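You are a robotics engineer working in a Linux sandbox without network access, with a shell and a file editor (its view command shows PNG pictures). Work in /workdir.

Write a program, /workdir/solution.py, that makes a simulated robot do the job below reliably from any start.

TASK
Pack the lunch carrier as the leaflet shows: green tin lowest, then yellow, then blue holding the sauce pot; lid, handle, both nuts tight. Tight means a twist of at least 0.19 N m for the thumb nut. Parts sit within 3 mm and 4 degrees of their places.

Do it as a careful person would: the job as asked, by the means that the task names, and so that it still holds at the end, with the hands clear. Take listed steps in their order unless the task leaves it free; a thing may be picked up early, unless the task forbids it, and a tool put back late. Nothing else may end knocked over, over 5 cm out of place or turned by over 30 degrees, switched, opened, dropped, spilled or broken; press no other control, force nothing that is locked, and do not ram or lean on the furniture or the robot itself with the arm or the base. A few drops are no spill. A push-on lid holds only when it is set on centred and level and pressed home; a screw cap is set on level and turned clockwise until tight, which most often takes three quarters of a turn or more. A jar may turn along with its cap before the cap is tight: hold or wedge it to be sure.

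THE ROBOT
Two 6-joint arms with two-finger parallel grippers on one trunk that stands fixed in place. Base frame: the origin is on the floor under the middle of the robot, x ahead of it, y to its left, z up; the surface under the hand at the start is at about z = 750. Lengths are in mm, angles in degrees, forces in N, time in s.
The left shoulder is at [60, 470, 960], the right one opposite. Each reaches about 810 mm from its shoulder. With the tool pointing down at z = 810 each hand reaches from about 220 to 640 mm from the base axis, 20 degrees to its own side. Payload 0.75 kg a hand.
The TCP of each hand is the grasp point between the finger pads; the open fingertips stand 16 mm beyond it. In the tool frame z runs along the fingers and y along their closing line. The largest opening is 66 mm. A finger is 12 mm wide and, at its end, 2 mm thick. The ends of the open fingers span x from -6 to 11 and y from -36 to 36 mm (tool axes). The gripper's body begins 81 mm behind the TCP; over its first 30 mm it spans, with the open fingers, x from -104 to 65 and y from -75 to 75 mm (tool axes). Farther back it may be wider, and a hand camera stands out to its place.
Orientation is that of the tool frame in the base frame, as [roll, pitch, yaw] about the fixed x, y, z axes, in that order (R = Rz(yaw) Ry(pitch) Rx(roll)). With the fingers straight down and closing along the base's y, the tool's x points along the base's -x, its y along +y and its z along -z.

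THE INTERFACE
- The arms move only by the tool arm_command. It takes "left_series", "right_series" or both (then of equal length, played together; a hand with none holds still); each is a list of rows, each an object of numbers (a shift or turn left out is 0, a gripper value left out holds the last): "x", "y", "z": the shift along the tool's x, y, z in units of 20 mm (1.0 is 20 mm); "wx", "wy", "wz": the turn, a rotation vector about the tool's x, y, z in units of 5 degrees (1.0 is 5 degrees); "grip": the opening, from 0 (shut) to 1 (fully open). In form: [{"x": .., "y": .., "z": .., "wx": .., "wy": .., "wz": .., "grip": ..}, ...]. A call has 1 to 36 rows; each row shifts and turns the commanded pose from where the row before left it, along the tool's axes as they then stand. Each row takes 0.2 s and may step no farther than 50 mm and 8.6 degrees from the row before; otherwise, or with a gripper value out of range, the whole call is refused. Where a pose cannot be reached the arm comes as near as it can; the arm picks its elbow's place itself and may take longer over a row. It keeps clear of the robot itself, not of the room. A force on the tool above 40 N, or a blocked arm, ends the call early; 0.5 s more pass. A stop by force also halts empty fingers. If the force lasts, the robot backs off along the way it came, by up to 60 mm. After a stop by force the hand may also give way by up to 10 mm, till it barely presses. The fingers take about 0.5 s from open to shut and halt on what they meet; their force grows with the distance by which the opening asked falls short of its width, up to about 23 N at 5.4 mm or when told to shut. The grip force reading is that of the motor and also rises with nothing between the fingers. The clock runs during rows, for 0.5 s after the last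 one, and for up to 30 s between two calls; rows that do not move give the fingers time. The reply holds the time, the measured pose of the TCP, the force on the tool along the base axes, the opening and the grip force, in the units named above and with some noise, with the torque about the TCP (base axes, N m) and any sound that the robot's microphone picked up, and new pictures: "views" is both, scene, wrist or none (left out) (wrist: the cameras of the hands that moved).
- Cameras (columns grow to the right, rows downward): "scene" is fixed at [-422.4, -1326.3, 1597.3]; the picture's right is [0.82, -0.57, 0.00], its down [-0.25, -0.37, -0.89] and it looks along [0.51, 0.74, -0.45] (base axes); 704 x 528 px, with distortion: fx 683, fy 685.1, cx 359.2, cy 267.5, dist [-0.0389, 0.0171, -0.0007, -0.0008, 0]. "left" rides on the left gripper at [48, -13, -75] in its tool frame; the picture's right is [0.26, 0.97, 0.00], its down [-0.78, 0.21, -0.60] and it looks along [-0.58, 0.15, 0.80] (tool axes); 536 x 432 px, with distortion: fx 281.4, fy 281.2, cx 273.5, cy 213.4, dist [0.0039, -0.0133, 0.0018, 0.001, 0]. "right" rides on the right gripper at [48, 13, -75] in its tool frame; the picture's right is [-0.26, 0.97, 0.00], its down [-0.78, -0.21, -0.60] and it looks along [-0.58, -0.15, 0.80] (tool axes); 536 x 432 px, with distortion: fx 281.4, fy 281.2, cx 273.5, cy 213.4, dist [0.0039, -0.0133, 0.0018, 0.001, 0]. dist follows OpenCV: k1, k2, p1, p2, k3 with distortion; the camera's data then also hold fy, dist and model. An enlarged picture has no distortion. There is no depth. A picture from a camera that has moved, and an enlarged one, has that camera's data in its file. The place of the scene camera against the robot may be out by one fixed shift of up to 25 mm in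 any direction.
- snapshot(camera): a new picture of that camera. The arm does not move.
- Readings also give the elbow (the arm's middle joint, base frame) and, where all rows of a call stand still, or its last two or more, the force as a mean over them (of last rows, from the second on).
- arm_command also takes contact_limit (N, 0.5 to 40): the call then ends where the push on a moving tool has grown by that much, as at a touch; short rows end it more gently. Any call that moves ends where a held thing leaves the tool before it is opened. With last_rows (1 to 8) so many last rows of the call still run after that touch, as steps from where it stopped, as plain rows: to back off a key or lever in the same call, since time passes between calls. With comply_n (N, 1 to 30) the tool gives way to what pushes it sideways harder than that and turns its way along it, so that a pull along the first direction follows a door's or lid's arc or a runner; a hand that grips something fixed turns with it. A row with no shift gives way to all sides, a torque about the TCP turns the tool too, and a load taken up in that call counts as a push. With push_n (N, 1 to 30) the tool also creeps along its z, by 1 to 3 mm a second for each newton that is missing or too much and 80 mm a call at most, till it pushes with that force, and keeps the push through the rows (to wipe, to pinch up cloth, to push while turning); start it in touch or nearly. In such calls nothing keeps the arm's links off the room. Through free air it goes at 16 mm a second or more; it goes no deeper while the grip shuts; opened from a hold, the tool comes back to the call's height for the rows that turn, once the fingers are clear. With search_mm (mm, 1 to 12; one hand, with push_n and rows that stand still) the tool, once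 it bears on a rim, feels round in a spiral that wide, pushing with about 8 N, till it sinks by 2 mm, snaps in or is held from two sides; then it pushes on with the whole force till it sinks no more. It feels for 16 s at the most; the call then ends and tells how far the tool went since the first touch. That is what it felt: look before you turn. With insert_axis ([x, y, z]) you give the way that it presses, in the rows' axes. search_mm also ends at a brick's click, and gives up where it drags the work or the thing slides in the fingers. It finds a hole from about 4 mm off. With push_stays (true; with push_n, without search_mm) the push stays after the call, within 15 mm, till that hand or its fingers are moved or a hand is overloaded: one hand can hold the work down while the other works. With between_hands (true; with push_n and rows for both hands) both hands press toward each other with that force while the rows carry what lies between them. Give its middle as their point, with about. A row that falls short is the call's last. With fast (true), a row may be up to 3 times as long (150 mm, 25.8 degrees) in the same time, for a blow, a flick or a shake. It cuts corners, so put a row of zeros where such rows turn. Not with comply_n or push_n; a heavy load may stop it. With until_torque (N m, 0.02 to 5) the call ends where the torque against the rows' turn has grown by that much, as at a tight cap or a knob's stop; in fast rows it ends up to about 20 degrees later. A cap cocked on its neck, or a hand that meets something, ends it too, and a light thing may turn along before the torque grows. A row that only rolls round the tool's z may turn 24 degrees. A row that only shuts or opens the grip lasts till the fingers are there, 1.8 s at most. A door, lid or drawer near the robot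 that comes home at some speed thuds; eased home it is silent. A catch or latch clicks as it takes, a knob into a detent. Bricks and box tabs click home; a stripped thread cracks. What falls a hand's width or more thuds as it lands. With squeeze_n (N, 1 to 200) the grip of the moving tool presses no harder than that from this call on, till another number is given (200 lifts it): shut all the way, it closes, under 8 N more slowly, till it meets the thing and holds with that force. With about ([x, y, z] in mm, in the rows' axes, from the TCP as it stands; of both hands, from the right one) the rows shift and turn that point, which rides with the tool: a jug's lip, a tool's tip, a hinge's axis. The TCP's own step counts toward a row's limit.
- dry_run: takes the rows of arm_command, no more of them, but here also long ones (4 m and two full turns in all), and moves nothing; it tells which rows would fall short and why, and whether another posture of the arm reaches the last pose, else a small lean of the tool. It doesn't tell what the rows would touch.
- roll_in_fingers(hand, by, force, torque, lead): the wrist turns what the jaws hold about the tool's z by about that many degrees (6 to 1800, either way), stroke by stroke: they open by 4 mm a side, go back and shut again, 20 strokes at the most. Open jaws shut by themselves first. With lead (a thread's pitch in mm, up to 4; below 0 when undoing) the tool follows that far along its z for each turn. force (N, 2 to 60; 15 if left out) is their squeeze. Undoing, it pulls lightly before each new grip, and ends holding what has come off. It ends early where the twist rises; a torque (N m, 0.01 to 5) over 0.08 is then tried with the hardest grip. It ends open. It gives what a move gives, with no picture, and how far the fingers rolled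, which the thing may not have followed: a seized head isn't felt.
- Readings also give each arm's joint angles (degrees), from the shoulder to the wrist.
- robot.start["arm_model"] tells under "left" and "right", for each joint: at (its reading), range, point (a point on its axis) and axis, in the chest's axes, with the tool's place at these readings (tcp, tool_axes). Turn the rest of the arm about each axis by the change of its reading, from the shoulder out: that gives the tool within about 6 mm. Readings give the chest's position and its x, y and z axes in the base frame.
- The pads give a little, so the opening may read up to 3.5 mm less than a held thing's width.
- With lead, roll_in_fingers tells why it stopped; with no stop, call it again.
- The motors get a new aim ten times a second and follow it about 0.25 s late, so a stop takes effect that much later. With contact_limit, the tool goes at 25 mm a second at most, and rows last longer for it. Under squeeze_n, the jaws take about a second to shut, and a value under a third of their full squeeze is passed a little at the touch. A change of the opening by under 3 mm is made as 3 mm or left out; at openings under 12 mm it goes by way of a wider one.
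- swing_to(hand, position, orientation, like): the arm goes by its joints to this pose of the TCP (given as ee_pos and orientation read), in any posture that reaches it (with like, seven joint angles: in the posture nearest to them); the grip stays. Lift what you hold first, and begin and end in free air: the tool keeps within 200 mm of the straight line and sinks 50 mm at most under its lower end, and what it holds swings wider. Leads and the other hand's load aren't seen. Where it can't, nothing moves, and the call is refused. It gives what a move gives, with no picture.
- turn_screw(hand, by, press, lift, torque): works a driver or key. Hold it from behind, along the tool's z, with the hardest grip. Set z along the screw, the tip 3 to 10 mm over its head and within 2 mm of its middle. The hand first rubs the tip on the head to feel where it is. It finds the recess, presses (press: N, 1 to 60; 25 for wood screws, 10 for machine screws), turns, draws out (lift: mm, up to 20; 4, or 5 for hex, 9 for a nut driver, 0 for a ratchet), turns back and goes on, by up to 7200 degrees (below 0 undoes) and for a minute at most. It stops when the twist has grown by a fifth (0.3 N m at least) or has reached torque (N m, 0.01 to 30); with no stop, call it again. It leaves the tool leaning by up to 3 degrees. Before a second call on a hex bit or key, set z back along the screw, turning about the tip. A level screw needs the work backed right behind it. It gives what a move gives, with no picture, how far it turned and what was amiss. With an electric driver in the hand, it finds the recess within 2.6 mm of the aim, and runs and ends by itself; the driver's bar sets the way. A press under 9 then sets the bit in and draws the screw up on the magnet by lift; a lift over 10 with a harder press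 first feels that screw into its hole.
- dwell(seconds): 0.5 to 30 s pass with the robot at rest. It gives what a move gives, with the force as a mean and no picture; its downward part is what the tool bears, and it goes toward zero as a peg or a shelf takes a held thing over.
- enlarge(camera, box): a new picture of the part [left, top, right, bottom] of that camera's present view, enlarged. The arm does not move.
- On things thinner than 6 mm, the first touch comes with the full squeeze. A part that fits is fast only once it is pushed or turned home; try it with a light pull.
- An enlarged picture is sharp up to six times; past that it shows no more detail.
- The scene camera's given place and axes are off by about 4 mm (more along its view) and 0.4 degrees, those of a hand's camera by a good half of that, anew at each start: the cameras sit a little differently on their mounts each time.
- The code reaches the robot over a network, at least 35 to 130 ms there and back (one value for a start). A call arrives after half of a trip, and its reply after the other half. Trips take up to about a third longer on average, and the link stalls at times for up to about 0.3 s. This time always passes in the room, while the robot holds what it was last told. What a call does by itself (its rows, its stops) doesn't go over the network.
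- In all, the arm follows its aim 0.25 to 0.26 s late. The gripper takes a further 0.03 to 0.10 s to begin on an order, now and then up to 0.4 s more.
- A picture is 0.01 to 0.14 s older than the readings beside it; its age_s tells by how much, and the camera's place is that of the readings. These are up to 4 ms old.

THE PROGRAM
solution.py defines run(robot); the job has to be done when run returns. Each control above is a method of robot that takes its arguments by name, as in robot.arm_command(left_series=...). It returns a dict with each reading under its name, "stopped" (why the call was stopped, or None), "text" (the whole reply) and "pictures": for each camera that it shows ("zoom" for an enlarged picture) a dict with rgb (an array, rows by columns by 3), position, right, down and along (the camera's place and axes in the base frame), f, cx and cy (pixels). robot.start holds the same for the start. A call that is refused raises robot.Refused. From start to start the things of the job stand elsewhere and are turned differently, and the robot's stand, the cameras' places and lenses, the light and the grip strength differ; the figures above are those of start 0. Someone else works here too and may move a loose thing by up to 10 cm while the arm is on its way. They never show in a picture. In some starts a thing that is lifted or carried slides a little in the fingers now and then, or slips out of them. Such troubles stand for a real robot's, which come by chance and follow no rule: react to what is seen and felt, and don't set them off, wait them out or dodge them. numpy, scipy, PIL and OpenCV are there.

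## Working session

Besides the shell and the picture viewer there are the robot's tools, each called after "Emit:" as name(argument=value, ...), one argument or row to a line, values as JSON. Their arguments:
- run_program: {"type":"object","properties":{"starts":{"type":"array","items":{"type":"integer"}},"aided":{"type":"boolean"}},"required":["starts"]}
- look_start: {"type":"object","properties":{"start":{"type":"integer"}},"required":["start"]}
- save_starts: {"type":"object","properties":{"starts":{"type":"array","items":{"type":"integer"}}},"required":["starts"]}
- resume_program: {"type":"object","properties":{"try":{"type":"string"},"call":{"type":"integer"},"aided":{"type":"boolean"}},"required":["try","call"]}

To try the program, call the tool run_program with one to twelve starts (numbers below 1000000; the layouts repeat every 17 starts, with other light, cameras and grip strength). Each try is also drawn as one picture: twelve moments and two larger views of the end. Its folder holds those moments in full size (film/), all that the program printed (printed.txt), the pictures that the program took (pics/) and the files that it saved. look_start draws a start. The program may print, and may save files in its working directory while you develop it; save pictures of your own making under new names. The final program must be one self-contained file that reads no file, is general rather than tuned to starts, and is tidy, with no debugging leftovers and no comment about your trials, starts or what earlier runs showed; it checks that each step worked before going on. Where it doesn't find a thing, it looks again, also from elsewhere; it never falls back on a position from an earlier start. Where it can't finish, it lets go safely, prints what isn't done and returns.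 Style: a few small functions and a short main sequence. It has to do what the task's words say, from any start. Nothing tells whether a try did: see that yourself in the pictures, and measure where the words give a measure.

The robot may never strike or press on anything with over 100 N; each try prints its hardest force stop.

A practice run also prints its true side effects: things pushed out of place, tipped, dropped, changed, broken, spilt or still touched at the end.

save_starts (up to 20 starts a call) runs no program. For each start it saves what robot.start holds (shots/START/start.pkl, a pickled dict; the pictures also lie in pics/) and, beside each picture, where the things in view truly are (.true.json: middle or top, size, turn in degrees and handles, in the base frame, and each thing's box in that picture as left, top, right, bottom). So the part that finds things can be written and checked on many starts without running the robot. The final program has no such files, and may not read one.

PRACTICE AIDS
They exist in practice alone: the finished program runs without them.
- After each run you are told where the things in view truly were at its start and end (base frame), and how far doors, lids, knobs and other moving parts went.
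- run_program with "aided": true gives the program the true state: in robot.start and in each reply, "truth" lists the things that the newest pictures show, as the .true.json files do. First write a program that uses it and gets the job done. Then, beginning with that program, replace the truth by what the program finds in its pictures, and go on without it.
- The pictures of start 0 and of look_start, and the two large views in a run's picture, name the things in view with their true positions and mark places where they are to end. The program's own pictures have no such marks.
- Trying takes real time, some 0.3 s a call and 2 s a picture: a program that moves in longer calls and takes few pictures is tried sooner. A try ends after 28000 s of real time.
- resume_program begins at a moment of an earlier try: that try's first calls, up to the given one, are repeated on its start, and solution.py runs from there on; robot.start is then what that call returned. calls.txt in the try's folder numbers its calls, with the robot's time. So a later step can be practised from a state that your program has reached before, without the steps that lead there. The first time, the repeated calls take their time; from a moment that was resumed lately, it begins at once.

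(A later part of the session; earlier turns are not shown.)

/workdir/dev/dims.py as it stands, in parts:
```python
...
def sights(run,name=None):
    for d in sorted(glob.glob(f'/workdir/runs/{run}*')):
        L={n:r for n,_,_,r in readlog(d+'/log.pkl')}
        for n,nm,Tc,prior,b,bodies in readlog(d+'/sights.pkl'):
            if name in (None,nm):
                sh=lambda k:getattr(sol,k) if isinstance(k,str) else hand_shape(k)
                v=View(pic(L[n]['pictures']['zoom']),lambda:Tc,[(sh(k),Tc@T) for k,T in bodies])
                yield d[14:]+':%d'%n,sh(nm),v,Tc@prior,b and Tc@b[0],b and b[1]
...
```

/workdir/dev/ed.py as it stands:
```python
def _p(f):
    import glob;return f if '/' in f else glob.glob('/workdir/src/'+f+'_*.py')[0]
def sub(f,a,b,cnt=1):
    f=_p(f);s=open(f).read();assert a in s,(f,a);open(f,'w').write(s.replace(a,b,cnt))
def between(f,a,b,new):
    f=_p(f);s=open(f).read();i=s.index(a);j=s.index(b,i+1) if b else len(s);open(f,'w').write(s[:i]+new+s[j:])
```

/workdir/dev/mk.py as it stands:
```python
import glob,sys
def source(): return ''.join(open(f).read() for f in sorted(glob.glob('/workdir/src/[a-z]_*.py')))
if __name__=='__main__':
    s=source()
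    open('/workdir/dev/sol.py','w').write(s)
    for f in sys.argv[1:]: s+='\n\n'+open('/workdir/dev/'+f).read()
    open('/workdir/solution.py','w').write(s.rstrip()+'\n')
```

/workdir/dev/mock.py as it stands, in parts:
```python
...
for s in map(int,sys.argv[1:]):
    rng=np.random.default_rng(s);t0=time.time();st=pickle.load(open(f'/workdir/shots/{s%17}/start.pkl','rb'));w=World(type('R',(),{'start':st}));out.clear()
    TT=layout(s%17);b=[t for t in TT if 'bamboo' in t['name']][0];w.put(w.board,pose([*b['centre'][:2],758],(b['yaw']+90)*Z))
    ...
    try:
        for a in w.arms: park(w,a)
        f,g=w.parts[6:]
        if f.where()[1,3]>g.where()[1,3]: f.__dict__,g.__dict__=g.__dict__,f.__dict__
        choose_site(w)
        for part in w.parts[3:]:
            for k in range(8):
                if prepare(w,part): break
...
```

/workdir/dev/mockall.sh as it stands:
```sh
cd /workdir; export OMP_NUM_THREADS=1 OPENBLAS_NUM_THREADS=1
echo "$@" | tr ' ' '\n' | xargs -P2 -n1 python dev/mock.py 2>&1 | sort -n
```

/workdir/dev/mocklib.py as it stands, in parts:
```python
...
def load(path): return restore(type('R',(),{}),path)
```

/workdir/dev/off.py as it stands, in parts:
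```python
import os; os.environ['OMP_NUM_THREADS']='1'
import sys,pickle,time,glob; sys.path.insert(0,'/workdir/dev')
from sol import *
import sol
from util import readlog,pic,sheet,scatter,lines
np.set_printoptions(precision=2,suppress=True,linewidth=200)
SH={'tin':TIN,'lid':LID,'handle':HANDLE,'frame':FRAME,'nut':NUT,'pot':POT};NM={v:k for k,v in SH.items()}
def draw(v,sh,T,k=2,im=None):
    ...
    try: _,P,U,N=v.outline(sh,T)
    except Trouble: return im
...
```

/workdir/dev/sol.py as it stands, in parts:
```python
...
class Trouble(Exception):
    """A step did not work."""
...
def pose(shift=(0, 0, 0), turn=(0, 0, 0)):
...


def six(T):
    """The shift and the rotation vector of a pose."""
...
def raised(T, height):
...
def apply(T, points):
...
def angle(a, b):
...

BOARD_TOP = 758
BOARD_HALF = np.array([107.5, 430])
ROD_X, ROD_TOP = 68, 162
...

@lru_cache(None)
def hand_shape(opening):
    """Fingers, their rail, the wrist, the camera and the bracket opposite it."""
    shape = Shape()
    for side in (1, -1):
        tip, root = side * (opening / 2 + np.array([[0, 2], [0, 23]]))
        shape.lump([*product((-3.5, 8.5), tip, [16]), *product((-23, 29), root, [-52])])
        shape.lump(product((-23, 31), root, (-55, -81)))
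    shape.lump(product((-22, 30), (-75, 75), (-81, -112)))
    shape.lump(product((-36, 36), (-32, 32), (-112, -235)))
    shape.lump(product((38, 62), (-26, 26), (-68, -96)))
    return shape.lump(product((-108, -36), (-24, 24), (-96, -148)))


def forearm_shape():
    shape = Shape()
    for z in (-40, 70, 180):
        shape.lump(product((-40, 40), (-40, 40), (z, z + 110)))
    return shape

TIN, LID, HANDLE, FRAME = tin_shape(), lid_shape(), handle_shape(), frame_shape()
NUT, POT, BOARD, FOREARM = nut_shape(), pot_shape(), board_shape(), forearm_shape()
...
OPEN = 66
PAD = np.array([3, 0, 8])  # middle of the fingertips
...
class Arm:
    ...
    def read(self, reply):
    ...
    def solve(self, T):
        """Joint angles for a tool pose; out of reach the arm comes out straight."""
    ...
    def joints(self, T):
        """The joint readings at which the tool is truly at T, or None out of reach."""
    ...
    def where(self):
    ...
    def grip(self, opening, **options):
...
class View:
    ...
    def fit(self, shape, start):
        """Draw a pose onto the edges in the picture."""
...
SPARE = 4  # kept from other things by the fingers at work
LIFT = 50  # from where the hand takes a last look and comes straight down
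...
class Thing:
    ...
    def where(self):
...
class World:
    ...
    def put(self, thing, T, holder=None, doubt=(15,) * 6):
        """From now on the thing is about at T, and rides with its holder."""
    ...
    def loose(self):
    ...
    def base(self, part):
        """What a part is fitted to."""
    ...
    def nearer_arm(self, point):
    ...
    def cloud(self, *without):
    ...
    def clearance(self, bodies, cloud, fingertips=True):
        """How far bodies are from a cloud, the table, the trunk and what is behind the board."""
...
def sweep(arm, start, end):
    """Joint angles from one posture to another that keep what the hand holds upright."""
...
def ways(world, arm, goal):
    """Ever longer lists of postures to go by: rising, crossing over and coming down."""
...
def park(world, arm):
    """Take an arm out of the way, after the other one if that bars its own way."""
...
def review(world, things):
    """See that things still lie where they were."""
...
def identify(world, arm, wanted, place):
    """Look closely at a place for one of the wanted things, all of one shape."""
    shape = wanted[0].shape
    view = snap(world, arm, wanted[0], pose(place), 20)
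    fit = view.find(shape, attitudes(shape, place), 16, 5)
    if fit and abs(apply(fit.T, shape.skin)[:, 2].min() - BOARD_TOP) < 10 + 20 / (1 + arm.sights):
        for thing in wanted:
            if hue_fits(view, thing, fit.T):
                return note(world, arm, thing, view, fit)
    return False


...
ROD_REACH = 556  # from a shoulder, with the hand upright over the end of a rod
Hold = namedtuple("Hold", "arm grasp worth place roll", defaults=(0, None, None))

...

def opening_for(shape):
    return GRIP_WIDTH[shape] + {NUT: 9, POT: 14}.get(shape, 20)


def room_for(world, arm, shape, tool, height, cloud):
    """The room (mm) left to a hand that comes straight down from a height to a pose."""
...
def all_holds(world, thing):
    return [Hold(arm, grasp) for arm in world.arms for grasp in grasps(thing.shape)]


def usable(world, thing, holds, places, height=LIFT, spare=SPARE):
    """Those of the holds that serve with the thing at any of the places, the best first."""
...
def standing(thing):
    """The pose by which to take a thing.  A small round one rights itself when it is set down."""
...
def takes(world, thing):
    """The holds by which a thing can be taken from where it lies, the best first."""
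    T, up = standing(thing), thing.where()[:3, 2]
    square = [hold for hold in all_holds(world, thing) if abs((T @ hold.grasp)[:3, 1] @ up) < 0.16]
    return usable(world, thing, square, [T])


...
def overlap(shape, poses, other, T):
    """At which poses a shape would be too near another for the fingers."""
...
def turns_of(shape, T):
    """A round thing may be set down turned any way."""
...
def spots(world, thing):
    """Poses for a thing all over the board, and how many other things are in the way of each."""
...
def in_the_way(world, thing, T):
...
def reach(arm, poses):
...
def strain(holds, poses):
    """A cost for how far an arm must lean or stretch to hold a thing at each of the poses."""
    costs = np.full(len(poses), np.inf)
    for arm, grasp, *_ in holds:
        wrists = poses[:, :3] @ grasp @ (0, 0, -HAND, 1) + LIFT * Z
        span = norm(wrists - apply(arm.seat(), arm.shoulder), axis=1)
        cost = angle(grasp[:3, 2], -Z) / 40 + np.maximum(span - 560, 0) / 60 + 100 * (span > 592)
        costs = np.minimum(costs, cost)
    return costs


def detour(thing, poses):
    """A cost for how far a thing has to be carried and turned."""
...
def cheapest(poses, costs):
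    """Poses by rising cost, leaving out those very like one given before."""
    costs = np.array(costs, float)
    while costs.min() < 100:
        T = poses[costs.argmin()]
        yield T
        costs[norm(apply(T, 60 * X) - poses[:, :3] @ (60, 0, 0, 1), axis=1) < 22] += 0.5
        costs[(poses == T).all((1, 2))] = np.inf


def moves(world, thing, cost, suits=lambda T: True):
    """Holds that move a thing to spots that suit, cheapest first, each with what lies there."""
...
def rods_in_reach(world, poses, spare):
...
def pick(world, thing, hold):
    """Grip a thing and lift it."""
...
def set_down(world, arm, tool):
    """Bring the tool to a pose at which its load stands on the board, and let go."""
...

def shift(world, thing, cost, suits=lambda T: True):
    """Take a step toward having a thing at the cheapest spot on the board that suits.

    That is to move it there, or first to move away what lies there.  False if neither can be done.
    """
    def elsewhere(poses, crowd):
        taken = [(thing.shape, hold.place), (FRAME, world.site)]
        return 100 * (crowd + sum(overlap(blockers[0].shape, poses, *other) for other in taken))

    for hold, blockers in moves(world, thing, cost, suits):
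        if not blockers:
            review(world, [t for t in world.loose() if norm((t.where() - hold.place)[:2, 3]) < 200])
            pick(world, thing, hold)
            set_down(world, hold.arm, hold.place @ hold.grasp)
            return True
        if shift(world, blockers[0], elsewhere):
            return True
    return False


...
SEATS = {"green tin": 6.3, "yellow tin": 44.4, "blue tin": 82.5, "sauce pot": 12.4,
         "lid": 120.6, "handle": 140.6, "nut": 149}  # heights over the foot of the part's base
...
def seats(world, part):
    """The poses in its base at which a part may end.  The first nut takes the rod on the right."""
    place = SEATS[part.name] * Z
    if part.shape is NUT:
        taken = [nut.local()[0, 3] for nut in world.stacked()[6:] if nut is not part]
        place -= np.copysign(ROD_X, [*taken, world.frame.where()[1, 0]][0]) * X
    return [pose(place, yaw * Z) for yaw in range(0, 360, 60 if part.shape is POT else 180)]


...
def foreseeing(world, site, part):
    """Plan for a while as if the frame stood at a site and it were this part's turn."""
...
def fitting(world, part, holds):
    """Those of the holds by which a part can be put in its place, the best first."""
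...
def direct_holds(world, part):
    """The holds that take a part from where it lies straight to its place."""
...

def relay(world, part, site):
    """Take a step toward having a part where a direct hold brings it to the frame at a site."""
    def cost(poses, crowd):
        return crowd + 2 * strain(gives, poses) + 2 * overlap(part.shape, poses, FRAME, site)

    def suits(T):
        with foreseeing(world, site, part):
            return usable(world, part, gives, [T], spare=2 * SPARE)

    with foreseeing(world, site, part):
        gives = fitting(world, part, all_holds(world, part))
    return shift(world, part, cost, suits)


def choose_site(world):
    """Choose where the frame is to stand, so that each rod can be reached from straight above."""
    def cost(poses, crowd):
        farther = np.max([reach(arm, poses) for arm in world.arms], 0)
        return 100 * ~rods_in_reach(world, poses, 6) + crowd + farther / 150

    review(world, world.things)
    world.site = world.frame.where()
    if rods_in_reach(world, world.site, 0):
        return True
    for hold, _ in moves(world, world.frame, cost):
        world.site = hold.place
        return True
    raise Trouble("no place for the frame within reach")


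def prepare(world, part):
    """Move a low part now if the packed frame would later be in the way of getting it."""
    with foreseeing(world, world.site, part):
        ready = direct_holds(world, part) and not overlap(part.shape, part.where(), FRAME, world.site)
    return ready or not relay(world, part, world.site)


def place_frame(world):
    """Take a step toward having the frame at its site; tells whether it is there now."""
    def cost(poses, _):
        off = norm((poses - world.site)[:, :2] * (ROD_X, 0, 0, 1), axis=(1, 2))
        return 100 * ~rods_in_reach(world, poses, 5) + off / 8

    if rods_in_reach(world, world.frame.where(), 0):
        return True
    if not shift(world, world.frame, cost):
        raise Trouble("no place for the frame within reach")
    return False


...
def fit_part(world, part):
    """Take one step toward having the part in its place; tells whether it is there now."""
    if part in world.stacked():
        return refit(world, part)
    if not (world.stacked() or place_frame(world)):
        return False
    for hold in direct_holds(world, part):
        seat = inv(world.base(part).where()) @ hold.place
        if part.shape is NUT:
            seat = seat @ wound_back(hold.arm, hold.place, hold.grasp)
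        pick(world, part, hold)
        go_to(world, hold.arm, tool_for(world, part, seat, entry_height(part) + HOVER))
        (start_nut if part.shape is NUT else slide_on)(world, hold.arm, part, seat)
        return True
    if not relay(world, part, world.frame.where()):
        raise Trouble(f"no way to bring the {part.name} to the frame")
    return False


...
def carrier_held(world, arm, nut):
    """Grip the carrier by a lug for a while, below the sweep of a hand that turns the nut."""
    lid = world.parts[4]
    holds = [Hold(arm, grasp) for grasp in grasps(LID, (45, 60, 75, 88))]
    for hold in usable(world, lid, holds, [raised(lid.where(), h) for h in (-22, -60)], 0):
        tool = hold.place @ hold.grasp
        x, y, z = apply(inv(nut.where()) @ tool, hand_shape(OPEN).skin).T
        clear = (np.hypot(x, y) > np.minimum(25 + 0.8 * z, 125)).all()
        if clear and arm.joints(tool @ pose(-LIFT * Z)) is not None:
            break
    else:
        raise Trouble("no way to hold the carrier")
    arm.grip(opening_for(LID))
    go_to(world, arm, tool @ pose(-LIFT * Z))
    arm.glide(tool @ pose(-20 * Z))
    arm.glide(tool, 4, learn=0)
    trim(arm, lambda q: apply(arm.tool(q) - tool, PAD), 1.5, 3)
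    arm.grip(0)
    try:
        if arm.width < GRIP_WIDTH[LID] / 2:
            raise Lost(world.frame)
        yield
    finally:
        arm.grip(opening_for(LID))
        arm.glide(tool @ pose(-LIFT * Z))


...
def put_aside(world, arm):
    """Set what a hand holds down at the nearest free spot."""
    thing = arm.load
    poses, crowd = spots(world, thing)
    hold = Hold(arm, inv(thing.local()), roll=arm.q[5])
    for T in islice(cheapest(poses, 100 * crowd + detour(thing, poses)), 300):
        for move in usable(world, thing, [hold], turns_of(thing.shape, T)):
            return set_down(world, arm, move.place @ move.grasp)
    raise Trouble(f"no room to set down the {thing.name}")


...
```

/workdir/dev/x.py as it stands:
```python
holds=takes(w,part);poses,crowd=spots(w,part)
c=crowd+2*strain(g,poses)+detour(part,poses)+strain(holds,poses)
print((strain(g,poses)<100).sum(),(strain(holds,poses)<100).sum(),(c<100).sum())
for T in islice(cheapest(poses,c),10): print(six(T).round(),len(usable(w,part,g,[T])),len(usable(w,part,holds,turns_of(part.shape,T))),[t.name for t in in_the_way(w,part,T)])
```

View /workdir/tmp/a.png

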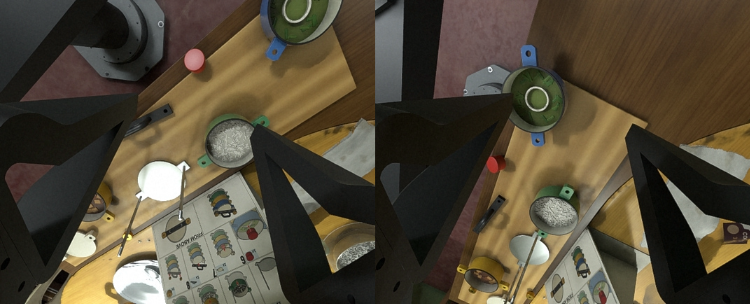

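```bash
cd /workdir && cat dev/fits.py; python - <<'E'
import sys; sys.path.insert(0,'/workdir/dev')
from off import *
f=open('/workdir/runs/034_start41/sights.pkl','rb');k=0
while k<14:
    n,nm,C,T0,b,bodies=pickle.load(f)
    if nm=='POT' and b and b[1]>.52:
        T=C@b[0];print(n,apply(T,POT.middle).round(),'%.2f'%b[1],'tilt %.0f'%angle(T[:3,2],Z),'low %.1f'%apply(T,POT.skin)[:,2].min());k+=1
E
grep saw runs/034_start41/dbg.txt | head -24 | sed 's/  */ /g' | cut -c1-100
```

```text
# contact sheet of fit pictures: fits.py RUN n n n...   (or film frames with f-prefix)
import sys,glob,cv2; sys.path.insert(0,'/workdir/dev')
from util import sheet
d=glob.glob('/workdir/runs/'+sys.argv[1].replace(':','_start'))[0];fs=[]
for n in sys.argv[2:]:
    fs+=sorted(glob.glob(f'{d}/film/*'))[int(n[1:]):][:1] if n[0]=='f' else glob.glob(f'{d}/fits/{int(n):04d}*')
c=2 if len(fs) in (2,4) else min(3,len(fs))
sheet([cv2.imread(f)[...,::-1] for f in fs],'/workdir/tmp/s.png',c,536 if len(fs)<5 else 440,[f.split('/')[-1] for f in fs])
41 [322. 222. 757.] 0.76 tilt 24 low 739.8
59 [323. 215. 757.] 0.65 tilt 26 low 739.7
75 [325. 223. 758.] 0.76 tilt 24 low 740.7
86 [321. 215. 760.] 0.80 tilt 25 low 743.1
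95 [322. 210. 759.] 0.79 tilt 24 low 742.4
100 [325. 221. 758.] 0.73 tilt 24 low 741.4
108 [324. 213. 760.] 0.69 tilt 24 low 743.4
124 [324. 222. 758.] 0.80 tilt 24 low 741.1
133 [325. 214. 757.] 0.63 tilt 26 low 739.9
143 [323. 211. 760.] 0.74 tilt 23 low 743.3
148 [326. 220. 759.] 0.75 tilt 24 low 742.5
149 [569. 154. 747.] 0.79 tilt 55 low 727.6
158 [326. 214. 756.] 0.65 tilt 25 low 739.0
167 [322. 209. 761.] 0.80 tilt 24 low 743.8
 16 28 saw green tin l 0.76/236 n 1 flat [472.5 181. 758. ] err [-10.5 -2. 0.3] yaw 1.0 tilt 0.0/0 z
 19 28 saw frame l 0.81/343 n 1 flat [473.8 -7. 758. ] err [-6.2 -4. -0. ] yaw 1.3 tilt 0.0/0 z [758
 26 44 saw yellow tin r 0.88/275 n 1 flat [ 414.1 -161.7 758. ] err [14.1 1.3 0.3] yaw -2.7 tilt 0.0
 29 44 saw lid r 0.85/226 n 1 flat [ 498.1 -336.5 758. ] err [ 6.1 -4.5 0. ] yaw -2.2 tilt 0.0/0 z [
 32 53 saw frame r 0.77/330 n 2 flat [476.5 -2. 758. ] err [-3.5 1. -0. ] yaw 0.5 tilt 0.0/0 z [758.
 38 69 saw frame r 0.75/323 n 3 flat [475.8 -3. 758. ] err [-4.2 -0.1 -0. ] yaw 0.4 tilt 0.0/0 z [75
 40 69 saw handle r 0.90/204 n 1 flat [341.6 48.4 758. ] err [-3.4 -1.6 -0.3] yaw 0.1 tilt 0.0/0 z [
 48 78 saw handle r 0.79/179 n 2 flat [341.2 49.2 758. ] err [-3.8 -0.8 -0.3] yaw -0.1 tilt 0.0/0 z 
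 51 78 saw nut r 0.87/90 n 1 flat [ 377.8 -307.5 758. ] err [-4.2 -1.5 -0. ] yaw 0.0 tilt 0.0/0 z [7
 52 78 saw nut r 0.97/90 n 1 flat [ 549.6 -192.3 758. ] err [-3.4 -1.3 -0. ] yaw 0.0 tilt 0.0/0 z [7
 56 90 saw frame l 0.79/335 n 4 flat [476.3 -3.7 758. ] err [-3.7 -0.7 -0. ] yaw 0.2 tilt 0.0/0 z [7
 63 104 saw lid r 0.88/224 n 2 flat [ 488.6 -334.1 758. ] err [-3.4 -2.1 0. ] yaw 0.0 tilt 0.0/0 z [
 68 116 saw green tin l 0.88/287 n 2 flat [482.6 181.2 758. ] err [-0.4 -1.8 0.3] yaw 0.0 tilt 0.0/0
 69 116 saw blue tin l 0.82/233 n 1 flat [360.5 382.6 758. ] err [-0.5 -0.4 0.3] yaw -0.4 tilt 0.0/0
 74 126 saw yellow tin r 0.90/231 n 2 flat [ 397.3 -163.8 758. ] err [-2.7 -0.8 0.3] yaw -0.4 tilt 0
 80 131 saw handle r 0.85/197 n 3 flat [344.5 47.9 758. ] err [-0.5 -2.1 -0.3] yaw -0.3 tilt 0.0/0 z
 85 142 saw green tin l 0.82/261 n 3 flat [482.3 181.8 758. ] err [-0.7 -1.2 0.3] yaw 0.3 tilt 0.0/0
 90 154 saw lid r 0.84/219 n 3 flat [ 488.3 -335. 758. ] err [-3.7 -3. 0. ] yaw 0.1 tilt 0.0/0 z [75
 94 162 saw green tin l 0.91/290 n 4 flat [482.4 181.8 758. ] err [-0.6 -1.2 0.3] yaw 0.3 tilt 0.0/0
 99 172 saw yellow tin r 0.79/262 n 3 flat [ 396.9 -164.4 758. ] err [-3.1 -1.4 0.3] yaw -0.3 tilt 0
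 103 175 saw yellow tin r 0.79/270 n 4 flat [ 396.9 -164.4 758. ] err [-3.2 -1.4 0.3] yaw -0.3 tilt 
 107 187 saw green tin l 0.82/290 n 5 flat [482.5 181.6 758. ] err [-0.5 -1.4 0.3] yaw 0.3 tilt 0.0/
 113 199 saw lid r 0.84/226 n 4 flat [ 488.3 -335. 758. ] err [-3.7 -3. 0. ] yaw 0.1 tilt 0.0/0 z [7
 118 212 saw blue tin l 0.81/297 n 2 flat [359.2 382.6 758. ] err [-1.8 -0.4 0.3] yaw -0.1 tilt 0.0/
```

```bash
cd /workdir && python - <<'E'
import sys; sys.path.insert(0,'dev')
from ed import *
sub('h','''    if fit and abs(apply(fit.T, shape.skin)[:, 2].min() - BOARD_TOP) < 10 + 20 / (1 + arm.sights):''','''    doubt = 10 + 250 / shape.size + 20 / (1 + arm.sights)
    if fit and abs(apply(fit.T, shape.skin)[:, 2].min() - (BOARD_TOP + TABLE_TOP) / 2) < doubt:''')
sub('b','BOARD_TOP = 758','TABLE_TOP, BOARD_TOP = 750, 758')
s=open('dev/mock.py').read()
i=s.index("    rng=np");j=s.index("    try:")
body=s[i:j]
open('dev/mocklib.py','a').write("def setup(s,jig=0):\n"+body.replace("t0=time.time();","")+"""    for a in w.arms: park(w,a)
    f,g=w.parts[6:]
    if f.where()[1,3]>g.where()[1,3]: f.__dict__,g.__dict__=g.__dict__,f.__dict__
    return w
sm=lambda hs:sorted({h.arm.side[0]+'%d'%round(angle(h.grasp[:3,2],-Z)) for h in hs})
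""")
s=s[:i]+"    t0=time.time();w=setup(s,jig)\n"+s[j:]
a=s.index("        for a in w.arms: park");b=s.index("        choose_site")
open('dev/mock.py','w').write(s[:a]+s[b:])
E
python dev/mk.py; python - <<'E'
import sys; sys.path.insert(0,'/workdir/dev')
from mocklib import *
w=setup(0);choose_site(w);print(six(w.site))
for p in w.parts[3:7]:
    while not prepare(w,p): pass
part=w.parts[7]
with foreseeing(w,w.site,part): g=fitting(w,part,all_holds(w,part))
h=takes(w,part);print(out,sm(g),sm(h),len(h))
poses,crowd=spots(w,part)
c=crowd+2*strain(g,poses)+detour(part,poses)+strain(h,poses)+2*overlap(part.shape,poses,FRAME,w.site)
print((strain(g,poses)<100).sum(),(strain(h,poses)<100).sum(),(c<100).sum())
for T in islice(cheapest(poses,c),0,60,4):
    with foreseeing(w,w.site,part): a=len(usable(w,part,g,[T],spare=8))
    print(six(T).round()[:2],a,len(usable(w,part,h,turns_of(part.shape,T))),[t.name for t in in_the_way(w,part,T)])
E
```

```text
[417.  -7. 758.   0.   0. -90.]
['handle:r0>(529,-215,-60)'] ['l0'] ['r15', 'r30'] 5
415 548 71
[393. 105.] 0 5 []
[401. 105.] 0 5 []
[393.  25.] 0 24 []
[433.  57.] 0 9 []
[393.  -7.] 0 30 []
[417.  41.] 0 17 []
[409. 121.] 0 0 ['sauce pot']
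[393.  41.] 0 20 []
[425.  57.] 0 9 []
[425.  89.] 0 5 []
[441.  25.] 0 14 []
[401.  73.] 0 10 []
[433.  89.] 0 4 []
[401.  57.] 0 15 []
[441.  41.] 0 9 []
```

```bash
cd /workdir && python - <<'E'
import sys; sys.path.insert(0,'dev')
from ed import *
between('j','def shift(',None,'''def shift(world, thing, choices):
    """Make the first of some moves that can be made, or first move away what lies in its way.

    Tells whether anything has been moved.
    """
    def elsewhere(poses, crowd):
        taken = [(thing.shape, hold.place), (FRAME, world.site)]
        return 100 * (crowd + sum(overlap(blockers[0].shape, poses, *other) for other in taken))

    for hold, blockers in choices:
        if not blockers:
            review(world, [t for t in world.loose() if norm((t.where() - hold.place)[:2, 3]) < 200])
            pick(world, thing, hold)
            set_down(world, hold.arm, hold.place @ hold.grasp)
            return True
        if shift(world, blockers[0], moves(world, blockers[0], elsewhere)):
            return True
    return False


''')
between('k','def relay(','def choose_site','''def relays(world, part, site):
    """Moves of a part to where a direct hold brings it to the frame at a site.

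    After those come the moves to where a hand that could fit the part can at least get it.
    """
    def suits(T):
        with foreseeing(world, site, part):
            return usable(world, part, gives, [T], spare=2 * SPARE)

    with foreseeing(world, site, part):
        gives = fitting(world, part, all_holds(world, part))
    yield from moves(world, part, lambda poses, crowd: crowd + 2 * strain(gives, poses)
                     + 100 * overlap(part.shape, poses, FRAME, site), suits)
    arms = {hold.arm for hold in gives} - {hold.arm for hold in takes(world, part)}
    gets = [hold for hold in all_holds(world, part) if hold.arm in arms]
    yield from moves(world, part, lambda poses, crowd: crowd + strain(gets, poses),
                     lambda T: usable(world, part, gets, [T], spare=2 * SPARE))


''')
between('k','def prepare(','def place_frame','''def prepare(world, part):
    """Move a low part now if the packed frame would later be in the way of getting it."""
    site = world.site
    with foreseeing(world, site, part):
        if not overlap(part.shape, part.where(), FRAME, site):
            if direct_holds(world, part) or any(relays(world, part, site)):
                return True
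    return not shift(world, part, relays(world, part, site))


''')
sub('k','shift(world, world.frame, cost)','shift(world, world.frame, moves(world, world.frame, cost))')
sub('k','if not relay(world, part, world.frame.where()):','if not shift(world, part, relays(world, part, world.frame.where())):')
sub('k','60 if part.shape is POT else 180','60 if part.shape.small else 180')
between('i','@lru_cache(None)\ndef grasps','def opening_for','''@lru_cache(None)
def grasps(shape, leans=(0, 15, 30, 44)):
    """Tool poses in a thing's own frame, the most upright ones first."""
    if shape is TIN:
        bearings = [b for b in range(0, 360, 15) if 40 < b % 180 < 140]
        holds = [pose(turn=b * Z) @ pose((51, 0, 35), 90 * Z) for b in bearings]
    elif shape is FRAME:
        holds = [pose((x, 0, 125), yaw * Z) for x in (ROD_X, -ROD_X) for yaw in (90, 70, 110)]
    elif shape is LID:
        holds = [pose((x, 0, z), yaw * Z) for z, yaw in ((14.5, 0), (20, 90)) for x in (66, -66)]
    elif shape is HANDLE:
        holds = [pose(39.5 * Z, sideways * X) @ pose(-3.5 * Z) for sideways in (0, 30, -30)]
    else:
        holds = [pose((11 if shape is NUT else 20) * Z, yaw * Z) for yaw in range(0, 180, 15)]
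    return [hold @ pose(turn=flip * Z) @ pose(turn=turn * Y) @ inv(pose(PAD, 180 * X))
            for lean in leans for turn, hold, flip in product({lean, -lean}, holds, (0, 180))]


''')
sub('i','''    return [Hold(arm, grasp) for arm in world.arms for grasp in grasps(thing.shape)]
''','''    """The lid and the handle are held best with the fingers closing straight across them."""
    askew = 20 * (thing.shape in (LID, HANDLE))
    return [Hold(arm, grasp, askew * (abs(grasp[1, 1]) - 1))
            for arm in world.arms for grasp in grasps(thing.shape)]
''')
sub('k','for grasp in grasps(LID, (45, 60, 75, 88))]','for grasp in grasps(LID, (45, 60, 75, 88)) if abs(grasp[1, 1]) > 0.9]')
E
python dev/mk.py; sh dev/mockall.sh $(seq 0 16)
```

```text
0 14 handle:r0>(529,-215,-60) nut:r15>(393,25,-30) nut:l0>(457,201,0) frame:r15>(417,-7,-90) GREEN:l15 YELLOW:r0 BLUE:l0 SAUCE:l15 LID:r0 HANDLE:r30 NUT:r0 NUT:l0 hold:r45 hold:l44 | 56s
1 14 handle:r0>(557,-261,-105) nut:r0>(401,-34,-151) nut:l15>(404,141,179) frame:r15>(425,-2,-91) GREEN:l15 YELLOW:r0 BLUE:l15 SAUCE:l15 LID:r0 HANDLE:r30 NUT:r0 NUT:l0 hold:r44 hold:l45 | 42s
2 15 handle:l15>(421,174,-104) nut:r15>(400,30,-89) nut:l0>(476,271,-89) frame:l30>(425,-1,-89) GREEN:l15 YELLOW:r0 BLUE:l0 SAUCE:l15 LID:r0 HANDLE:l30 nut:r15>(556,-222,91) NUT:r0 NUT:l0 hold:r44 hold:l45 | 63s
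3 12 frame:l0>(361,2,90) GREEN:l0 YELLOW:r0 BLUE:l0 SAUCE:l0 LID:r0 HANDLE:l15 NUT:r0 nut:r15>(257,-62,-120) NUT:l0 hold:r45 hold:l44 | 47s
4 14 yellow:r0>(554,-300,-120) frame:r15>(482,-188,-90) green:l30>(530,-44,-60) GREEN:r15 YELLOW:r0 blue:l44>(530,-44,-90) BLUE:r15 SAUCE:r30 LID:r30 HANDLE:r0 NUT:r0 nut:r15>(586,-284,29) NUT:r0 !!! no way to hold the carrier ['tighten', '__enter__', 'carrier_held'] | 55s
5 8 frame:l0>(411,70,-135) GREEN:l0 YELLOW:r44 BLUE:l0 SAUCE:l0 LID:r15 !!! no way to bring the handle to the frame ['fit_part'] at [312.  75. 758.   0.   0. -90.] takes [] gives ['l0', 'l15', 'l30', 'l33', 'l41', 'l44', 'l51', 'r30', 'r41', 'r44', 'r51'] | 35s
6 2 nut:r30>(568,-350,-30) !!! no place for the frame within reach ['fit_part', 'place_frame'] | 69s
7 14 handle:l0>(373,125,74) frame:l15>(429,-3,-90) GREEN:l15 YELLOW:r0 BLUE:l15 sauce:l0>(357,237,180) SAUCE:l15 LID:r0 HANDLE:l30 NUT:r0 nut:r30>(357,125,90) NUT:l0 hold:r44 hold:l45 | 43s
8 15 handle:l15>(447,192,-104) nut:r15>(407,-32,-60) nut:l15>(415,272,-60) frame:l30>(431,0,-90) GREEN:l15 YELLOW:r15 BLUE:l15 SAUCE:l15 LID:r0 HANDLE:l30 nut:r15>(551,-240,150) NUT:r0 NUT:l0 hold:r44 hold:l45 | 53s
9 12 frame:r0>(411,-32,-60) GREEN:l30 YELLOW:r0 BLUE:l15 SAUCE:r15 LID:r0 HANDLE:r44 NUT:r0 nut:r15>(307,64,-30) NUT:l0 hold:r45 hold:l59 | 42s
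10 15 handle:l0>(360,338,-91) frame:l0>(395,65,-136) GREEN:l0 YELLOW:r30 BLUE:l0 SAUCE:l0 LID:r15 HANDLE:l0 nut:r0>(345,-77,0) nut:l44>(349,178,0) NUT:l0 nut:l30>(349,178,-121) NUT:l0 hold:r60 !!! no way to hold the carrier ['tighten', '__enter__', 'carrier_held'] | 63s
11 8 handle:l0>(389,178,-120) nut:r0>(357,2,0) nut:l15>(445,162,29) frame:l0>(381,34,-104) GREEN:l0 YELLOW:r15 BLUE:l0 !!! the right hand finds no place to look from ['fit_part', 'slide_on', 'settle', 'seated', 'measure', 'face'] | 39s
12 15 handle:l0>(407,244,-90) yellow:r0>(495,-124,-90) frame:l15>(431,4,-90) GREEN:l15 YELLOW:r15 BLUE:l0 SAUCE:l15 LID:r15 HANDLE:l30 nut:r30>(463,-156,-60) NUT:r0 nut:l15>(423,148,-30) NUT:l0 hold:r44 hold:l45 | 44s
13 3 frame:r0>(411,-34,-60) GREEN:l44 !!! no clear way for the left arm ['fit_part', 'go_to', 'go_to', 'travel'] | 11s
14 11 handle:l0>(444,194,-76) frame:l15>(425,19,-105) GREEN:l0 YELLOW:r15 BLUE:l0 SAUCE:l15 LID:r15 HANDLE:l30 NUT:r0 !!! no way to bring the nut to the frame ['fit_part'] at [ 600. -135.  754.   51.   11.  148.] takes ['r30', 'r44'] gives ['l0'] | 37s
15 14 handle:r0>(493,-276,-60) frame:r0>(413,-100,-75) green:l0>(437,76,-90) GREEN:r30 YELLOW:r0 BLUE:l44 SAUCE:r15 LID:r0 HANDLE:r0 NUT:r0 nut:r30>(357,-212,0) NUT:r0 hold:l60 hold:l60 | 50s
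16 15 sauce:r44>(550,-207,119) frame:r0>(431,-109,-60) handle:l0>(460,178,-151) green:l0>(465,18,179) GREEN:r30 YELLOW:r0 BLUE:l44 SAUCE:r0 LID:r0 HANDLE:l44 NUT:r0 nut:l44>(402,35,0) nut:r44>(397,-236,0) NUT:r0 !!! no way to hold the carrier ['tighten', '__enter__', 'carrier_held'] | 105s
```

```bash
cd /workdir && python - <<'E'
import sys; sys.path.insert(0,'dev')
from ed import *
between('k','def relays(','def choose_site','''def relays(world, part, site, roundabout=True):
    """Moves of a part to where a direct hold brings it to the frame at a site.

    Roundabout moves follow: to where a hand that could fit the part can at least get it,
    or just nearer to the robot.
    """
    def suits(T):
        with foreseeing(world, site, part):
            return usable(world, part, gives, [T], spare=2 * SPARE)

    with foreseeing(world, site, part):
        gives = fitting(world, part, all_holds(world, part))
    yield from moves(world, part, lambda poses, crowd: crowd + 2 * strain(gives, poses)
                     + BARRED * overlap(part.shape, poses, FRAME, site), suits)
    if roundabout:
        arms = {hold.arm for hold in gives} - {hold.arm for hold in takes(world, part)}
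        gets = [hold for hold in all_holds(world, part) if hold.arm in arms]
        yield from moves(world, part, lambda poses, crowd: crowd + strain(gets, poses),
                         lambda T: usable(world, part, gets, [T], spare=2 * SPARE))
        far = norm(part.where()[:2, 3]) - 100
        yield from moves(world, part, lambda poses, crowd:
                         crowd + BARRED * (norm(poses[:, :2, 3], axis=1) > far))


''')
sub('k','any(relays(world, part, site))','any(relays(world, part, site, roundabout=False))')
sub('k','+ crowd + farther / 150','+ crowd + farther / 50 + 3 * poses[:, 0, 0] ** 2')
sub('k','100 * ~','BARRED * ~',9)
sub('j','100 * (crowd','BARRED * (crowd')
sub('l','100 * crowd','BARRED * crowd')
sub('i','100 * (span','BARRED * (span')
sub('i','costs.min() < 100','costs.min() < BARRED')
sub('i','Hold = namedtuple','BARRED = 100  # a cost that rules a choice out\nHold = namedtuple')
sub('i','''    T, up = standing(thing), thing.where()[:3, 2]
    square = [hold for hold in all_holds(world, thing) if abs((T @ hold.grasp)[:3, 1] @ up) < 0.16]
''','''    T = standing(thing)
    tilt = (inv(T) @ thing.where())[:3, 2] - Z
    square = [hold for hold in all_holds(world, thing) if abs(hold.grasp[:3, 1] @ tilt) < 0.16]
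''')
E
python dev/mk.py; cat > tmp/t.py <<'E'
import sys; sys.path.insert(0,'/workdir/dev')
from mocklib import *
for s,site in ((4,(482,-188,-90)),(16,(431,-109,-60))):
    w=setup(s);w.put(w.frame,pose((*site[:2],758),site[2]*Z))
    for p in w.parts: w.put(p,w.base(p).where()@seats(w,p)[0],w.base(p))
    lid=w.parts[4];arm=w.arms[0];cloud=w.cloud(lid,*w.arms)
    for g in grasps(LID,(45,60,75,88)):
        if abs(g[1,1])>.9:
            tool=raised(lid.where(),-22)@g;q=arm.solve(tool)
            if tool[1,2]<0 and tool[1,3]>site[1]:
                cl=[]
                for nut in w.parts[6:]:
                    x, y, z = apply(inv(nut.where()) @ tool, hand_shape(OPEN).skin).T
                    cl.append(round((np.hypot(x, y) - np.minimum(25 + 0.8 * z, 125)).min()))
                print(s,round(angle(g[:3,2],-Z)),q.round(),round(room_for(w,arm,LID,tool,0,cloud)),round(w.clearance([(hand_shape(42),tool)],cloud,False)),cl)
w=setup(6);choose_site(w);print(six(w.site),sm(takes(w,w.frame)),[(t.name,sm(takes(w,t))) for t in in_the_way(w,w.frame,w.site)])
E
python tmp/t.py
```

```text
4 45 [ 46.  74.  11.  33.  64. 130.] 0 9 [76, -49]
4 45 [ 47.  73.  11.  33.  64. -50.] 0 9 [13, -114]
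4 60 [ 44.  64.  38.  60.  46. 102.] 0 10 [105, -25]
4 60 [ 44.  65.  37.  59.  46. -76.] 0 9 [55, -74]
4 75 [  43.   64.   47.   90.   45. -105.] 0 8 [104, -30]
4 75 [43. 65. 47. 90. 45. 74.] 0 9 [130, 4]
4 88 [  42.   69.   47.  110.   52. -122.] 0 8 [129, 13]
4 88 [ 42.  70.  47. 110.  52.  57.] 0 6 [130, 31]
16 45 [ 56.  34.  88.  12.  13. 166.] 0 9 [76, -49]
16 45 [ 56.  35.  86.  11.  15. -13.] 0 9 [13, -114]
16 60 [ 56.  34.  98. 163.  13.  14.] 0 10 [105, -25]
16 60 [  56.   34.   97.  162.   12. -164.] 0 9 [55, -74]
16 75 [  56.   38.  103.  173.   36. -175.] 0 8 [104, -30]
16 75 [ 56.  39. 103. 173.  37.   5.] 0 9 [130, 4]
16 88 [  56.   44.  103.  175.   55. -177.] 0 8 [129, 13]
16 88 [ 56.  45. 103. 175.  56.   3.] 0 6 [130, 31]
[ 480. -174.  758.    0.    0.  -75.] ['r15', 'r30', 'r44'] [('yellow tin', ['r0', 'r15', 'r30', 'r44']), ('handle', ['l41', 'r0', 'r15', 'r30', 'r33', 'r41', 'r44', 'r51'])]
```

```bash
cd /workdir && python - <<'E'
import sys; sys.path.insert(0,'dev')
from ed import *
between('j','def shift(',None,'''def shift(world, thing, choices, wanted=()):
    """Make the first of some moves that can be made, or first move away what lies in its way.

    wanted lists the places that are being cleared.  Tells whether anything has been moved.
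    """
    def elsewhere(poses, crowd):
        taken = [overlap(blocker.shape, poses, *place) for place in [*places, (FRAME, world.site)]]
        return BARRED * sum(taken) + (BARRED if wanted else 2) * crowd

    for hold, blockers in islice(choices, 8):
        if not blockers:
            review(world, [t for t in world.loose() if norm((t.where() - hold.place)[:2, 3]) < 200])
            pick(world, thing, hold)
            set_down(world, hold.arm, hold.place @ hold.grasp)
            return True
        blocker, places = blockers[0], [*wanted, (thing.shape, hold.place)]
        if shift(world, blocker, moves(world, blocker, elsewhere), places):
            return True
    return False


''')
between('k','@contextmanager\ndef carrier_held','    arm.grip(opening_for(LID))\n    go_to','''def lug_holds(world, T, spare=SPARE):
    """Tool poses that grip a lug of the carrier below the sweep of the hand on a nut at T."""
    arm, lid = world.nearer_arm(T[:3, 3]).other, world.parts[4]
    holds = [Hold(arm, grasp) for grasp in grasps(LID, (45, 60, 75, 88)) if abs(grasp[1, 1]) > 0.9]
    for hold in usable(world, lid, holds, [raised(lid.where(), h) for h in (-22, -60)], 0, spare):
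        tool = hold.place @ hold.grasp
        x, y, z = apply(inv(T) @ tool, hand_shape(OPEN).skin).T
        clear = (np.hypot(x, y) > np.minimum(25 + 0.8 * z, 125)).all()
        if clear and arm.joints(tool @ pose(-LIFT * Z)) is not None:
            yield tool


@contextmanager
def carrier_held(world, arm, nut):
    """Keep the carrier from turning along with a nut for a while."""
    tool = next(lug_holds(world, nut.where()), None)
    if tool is None:
        raise Trouble("no way to hold the carrier")
''')
between('k','def choose_site','def prepare','''def workable(world, site, spare=SPARE + 2):
    """Whether at a site one hand can turn each nut from above while the other holds the carrier."""
    with foreseeing(world, site, world.parts[6]):
        return rods_in_reach(world, site, 3 * (spare - SPARE)) and all(
            list(lug_holds(world, site @ pose((x, 0, SEATS["nut"])), spare)) for x in (ROD_X, -ROD_X))


def choose_site(world):
    """Choose where the frame is to stand: best between the arms, with a rod toward each."""
    def cost(poses, crowd):
        farther = np.max([reach(arm, poses) for arm in world.arms], 0)
        return BARRED * ~rods_in_reach(world, poses, 6) + crowd + farther / 50 + 3 * poses[:, 0, 0] ** 2

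    review(world, world.things)
    world.site = world.frame.where()
    if workable(world, world.site):
        return True
    for hold, _ in moves(world, world.frame, cost, lambda T: workable(world, T)):
        world.site = hold.place
        return True
    raise Trouble("no place for the frame within reach")


''')
between('k','def place_frame','def tool_for','''def place_frame(world):
    """Take a step toward having the frame at its site; tells whether it is there now."""
    def cost(poses, _):
        return norm((poses - world.site)[:, :2] * (ROD_X, 0, 0, 1), axis=(1, 2)) / 8

    if workable(world, world.frame.where(), SPARE):
        return True
    if not shift(world, world.frame, moves(world, world.frame, cost, lambda T: workable(world, T))):
        raise Trouble("no place for the frame within reach")
    return False


''')
E
python dev/mk.py; sh dev/mockall.sh $(seq 0 16)
```

```text
0 14 handle:r0>(529,-215,-60) nut:r15>(393,25,-30) nut:l0>(457,201,0) frame:r15>(417,-7,-90) GREEN:l15 YELLOW:r0 BLUE:l0 SAUCE:l15 LID:r0 HANDLE:r30 NUT:r0 NUT:l0 hold:r45 hold:l44 | 46s
1 14 handle:r0>(557,-261,-105) nut:r0>(401,-34,-151) nut:l15>(404,141,179) frame:r15>(425,-2,-91) GREEN:l15 YELLOW:r0 BLUE:l15 SAUCE:l15 LID:r0 HANDLE:r30 NUT:r0 NUT:l0 hold:r44 hold:l45 | 35s
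2 15 handle:l15>(421,174,-104) nut:r15>(400,30,-89) nut:l0>(476,271,-89) frame:l30>(425,-1,-89) GREEN:l15 YELLOW:r0 BLUE:l0 SAUCE:l15 LID:r0 HANDLE:l30 nut:r15>(556,-222,91) NUT:r0 NUT:l0 hold:r44 hold:l45 | 44s
3 7 yellow:r0>(305,-142,-90) nut:r0>(257,-62,-120) frame:l0>(361,2,90) GREEN:l0 YELLOW:r0 BLUE:l0 !!! the right hand finds no place to look from ['fit_part', 'slide_on', 'line_up', 'measure', 'face'] | 35s
4 15 yellow:r0>(546,-332,-120) frame:r15>(498,-188,-75) green:l44>(530,-44,-75) GREEN:r15 YELLOW:r0 blue:l44>(530,-44,-75) BLUE:r15 SAUCE:r30 LID:r30 HANDLE:r0 NUT:r0 nut:r15>(594,-316,29) NUT:r0 hold:l75 hold:l60 | 40s
5 5 handle:l0>(307,326,-90) nut:l15>(371,150,-90) frame:l0>(323,6,-90) GREEN:l0 !!! the right hand finds no place to look from ['fit_part', 'slide_on', 'line_up', 'measure', 'face'] | 14s
6 17 handle:r0>(600,-350,-120) yellow:r0>(496,-334,-120) frame:r15>(480,-174,-75) green:l30>(504,-30,-75) GREEN:r44 YELLOW:r0 blue:l30>(504,-30,105) BLUE:r15 sauce:r44>(456,-270,180) SAUCE:r15 LID:r0 HANDLE:r0 NUT:r0 nut:r30>(576,-270,-60) NUT:r0 hold:l60 hold:l45 | 43s
7 13 frame:l15>(429,-3,-90) GREEN:l15 YELLOW:r0 BLUE:l15 sauce:l0>(357,221,180) SAUCE:l15 LID:r0 HANDLE:r33 NUT:r0 nut:r30>(357,125,90) NUT:l0 hold:r44 hold:l45 | 35s
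8 15 handle:l15>(447,192,-104) nut:r15>(407,-32,-60) nut:l15>(415,272,-60) frame:l30>(431,0,-90) GREEN:l15 YELLOW:r15 BLUE:l15 SAUCE:l15 LID:r0 HANDLE:l30 nut:r15>(551,-240,150) NUT:r0 NUT:l0 hold:r44 hold:l45 | 33s
9 14 handle:r0>(435,-288,-104) frame:r0>(347,-16,-90) GREEN:l0 YELLOW:r0 BLUE:l0 SAUCE:l15 LID:r0 HANDLE:r0 NUT:r0 nut:r30>(435,0,0) nut:l44>(451,80,29) NUT:l0 hold:r44 hold:l45 | 59s
10 14 handle:l0>(360,338,-91) yellow:r0>(416,-142,-91) frame:l0>(370,2,-91) GREEN:l0 YELLOW:r0 BLUE:l0 SAUCE:l0 LID:r0 HANDLE:l15 NUT:r0 nut:l15>(349,162,-121) NUT:l0 hold:r45 hold:l44 | 33s
11 8 handle:l0>(389,178,-120) nut:r0>(357,2,0) nut:l15>(445,162,29) frame:l0>(381,34,-104) GREEN:l0 YELLOW:r15 BLUE:l0 !!! the right hand finds no place to look from ['fit_part', 'slide_on', 'settle', 'seated', 'measure', 'face'] | 24s
12 15 handle:l0>(407,244,-90) yellow:r0>(495,-124,-90) frame:l15>(431,4,-90) GREEN:l15 YELLOW:r15 BLUE:l0 SAUCE:l15 LID:r15 HANDLE:l30 nut:r30>(463,-156,-60) NUT:r0 nut:l15>(423,148,-30) NUT:l0 hold:r44 hold:l45 | 35s
13 8 handle:l0>(331,174,-104) green:l0>(459,174,-75) nut:r44>(435,78,29) frame:r0>(331,-2,-90) GREEN:l0 YELLOW:r0 BLUE:l0 !!! the right hand finds no place to look from ['fit_part', 'slide_on', 'line_up', 'measure', 'face'] | 50s
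14 15 handle:l0>(444,194,-76) nut:r30>(396,-252,119) nut:r0>(400,-28,149) nut:l15>(477,274,179) frame:l15>(425,19,-105) GREEN:l0 YELLOW:r15 BLUE:l0 SAUCE:l15 LID:r15 HANDLE:l30 NUT:r0 NUT:l0 hold:r45 hold:l44 | 43s
15 14 handle:r0>(493,-276,-60) green:l0>(509,92,-90) frame:r0>(421,-4,-90) GREEN:l15 YELLOW:r0 BLUE:l0 SAUCE:l15 LID:r0 HANDLE:r30 NUT:r0 nut:l30>(357,124,29) NUT:l0 hold:r45 hold:l44 | 37s
16 13 handle:l0>(469,210,-166) frame:r0>(425,3,-91) GREEN:l15 YELLOW:r15 BLUE:l0 SAUCE:l15 LID:r0 HANDLE:l30 NUT:r0 nut:l44>(499,129,-31) NUT:l0 hold:r44 hold:l45 | 35s
```

```bash
cd /workdir && cat > tmp/t.py <<'E'
import sys; sys.path.insert(0,'/workdir/dev')
from mocklib import *
for s in (5,11):
    w=setup(s)
    try:
        choose_site(w)
        for part in w.parts[3:]:
            while not prepare(w,part): pass
        for part in w.parts:
            while not fit_part(w,part): pass
    except Trouble as e:
        tb=e.__traceback__
        while tb.tb_next: tb=tb.tb_next
        L=tb.tb_frame.f_locals;arm=L['arm'];ch=sorted(L['choices'],key=lambda c:-c[0]);print(s,e,len(ch),'from',arm.goal.round(),arm.where()[:3,3].round(),'other',arm.other.where()[:3,3].round())
        cloud=w.cloud(arm)
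        for _,q in ch[:2]:
            print(' to',q.round(),arm.tool(q)[:3,3].round())
            for st in list(ways(w,arm,q))[::3]:
                path=[q for a,b in zip(st,st[1:]) for q in [*sweep(arm,a,b),b] if a is not b]
                print('   ',[round(w.clearance(arm.bodies(q,66),cloud)) for q in [arm.goal]+path][:25])
E
python tmp/t.py
```

```text
5 the right hand finds no place to look from 70 from [ 94.   2. 107. -39.  56.  99.] [ 132.  -45. 1005.] other [272.   3. 963.]
 to [16. 22. 93. 84. 88. 73.] [ 425. -157. 1067.]
    [40, 37, 31, 22, 11, -1, -6, -6, -4, -2, -9, -12, -16, -7, -11, 0, -6, -1, -8, 2, 10, 19, 34, 34, 30]
    [40, 37, 31, 22, 11, -1, -6, -6, -4, -2, -9, -12, -16, -7, -11, 0, -6, -1, -8, 2, 10, 19, 34, 34, 30]
    [40, 40, 40, 40, 40, 40, 40, 28, 24, 25, 14, 13, 14, 4, -4, 0, -10, -10, -6, -8, -9, -8, -9, -2, 2]
    [40, 40, 35, 18, 12, 22, 14, -1, 2, -9, -14, -12, 1, 9, 24, 38, 40, 40, 40, 40, 40, 40, 40, 40, 40]
    [40, 40, 35, 18, 12, 22, 14, -1, 2, -9, -14, -12, 1, 9, 24, 38, 40, 40, 40, 40, 40, 40, 40, 40, 40]
    [40, 40, 40, 40, 40, 40, 40, 40, 40, 40, 40, 34, 26, 18, 17, 10, 13, 15, 4, 12, 25, 35, 40, 40, 40]
 to [ 20.   6. 114.  82.  85.  23.] [ 329. -166. 1068.]
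    [40, 36, 30, 22, 10, 1, -4, 0, 9, 13, 13, 13, 11, 5, -3, -8, -1, 7, 10, 19, 19, 21, 15, 14, 34]
    [40, 36, 30, 22, 10, 1, -4, 0, 9, 13, 13, 13, 11, 5, -3, -8, -1, 7, 10, 19, 19, 21, 15, 14, 34]
    [40, 40, 40, 40, 40, 40, 40, 32, 25, 33, 28, 24, 12, 2, -2, 6, 5, 1, -6, -12, -10, -7, -5, -5, -1]
    [40, 40, 35, 18, 12, 22, 14, -1, 2, -9, -14, -12, 1, 9, 24, 38, 40, 40, 40, 40, 40, 40, 40, 40, 40]
    [40, 40, 35, 18, 12, 22, 14, -1, 2, -9, -14, -12, 1, 9, 24, 38, 40, 40, 40, 40, 40, 40, 40, 40, 40]
    [40, 40, 40, 40, 40, 40, 40, 40, 40, 40, 40, 34, 26, 18, 17, 10, 13, 15, 4, 12, 25, 35, 40, 40, 40]
11 the right hand finds no place to look from 70 from [ 96.  62.  33. -55. 121.   4.] [153.  20. 936.] other [333.  18. 879.]
 to [ 32.  23.  89.  33.  67. -86.] [ 404. -138.  931.]
    [40, 40, 31, 17, 1, -3, -13, -9, -13, -21, -24, -28, -31, -22, -28, -20, -20, -13, -16, -10, 6, 24, 40, 40]
    [40, 40, 31, 17, 1, -3, -13, -9, -13, -21, -24, -28, -31, -22, -28, -20, -20, -13, -16, -10, 6, 24, 40, 40]
    [40, 40, 40, 40, 40, 40, 36, 29, 16, 11, -2, -6, -17, -11, -11, -15, -8, -3, 3, 8, 7, 10, 17, 23, 34]
    [40, 37, 24, 6, -1, 11, -4, -11, -13, -18, -23, -28, -3, 0, 15, 21, 30, 40, 40, 40, 40, 40, 40, 40, 40]
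    [40, 40, 40, 40, 30, 22, 18, 6, -10, -9, -14, -16, -16, -22, -16, -16, 10, 21, 28, 40, 40, 40, 40, 40, 40]
    [40, 40, 40, 40, 40, 40, 40, 40, 40, 28, 19, 20, 8, 15, 21, 19, 21, 23, 25, 36, 40, 40, 40, 40, 40]
 to [ 37.  15.  81.  14.  76. -79.] [ 403. -158. 1009.]
    [40, 37, 22, 7, -2, 0, -3, -14, -5, -12, -24, -30, -25, -9, -6, 3, -5, 13, 32, 40, 40, 40]
    [40, 37, 22, 7, -2, 0, -3, -14, -5, -12, -24, -30, -25, -9, -6, 3, -5, 13, 32, 40, 40, 40]
    [40, 40, 40, 40, 40, 40, 34, 26, 17, 6, 0, -8, -9, -7, -14, -12, -3, 10, 16, 23, 33, 40, 40, 40, 40]
    [40, 37, 24, 6, -1, 11, -4, -11, -13, -18, -23, -28, -3, 0, 15, 21, 30, 40, 40, 40, 40, 40, 40, 40, 40]
    [40, 40, 40, 40, 30, 22, 18, 6, -10, -9, -14, -16, -16, -22, -16, -16, 10, 21, 28, 40, 40, 40, 40, 40, 40]
    [40, 40, 40, 40, 40, 40, 40, 40, 40, 28, 19, 20, 8, 15, 21, 19, 21, 23, 25, 36, 40, 40, 40, 40, 40]
```

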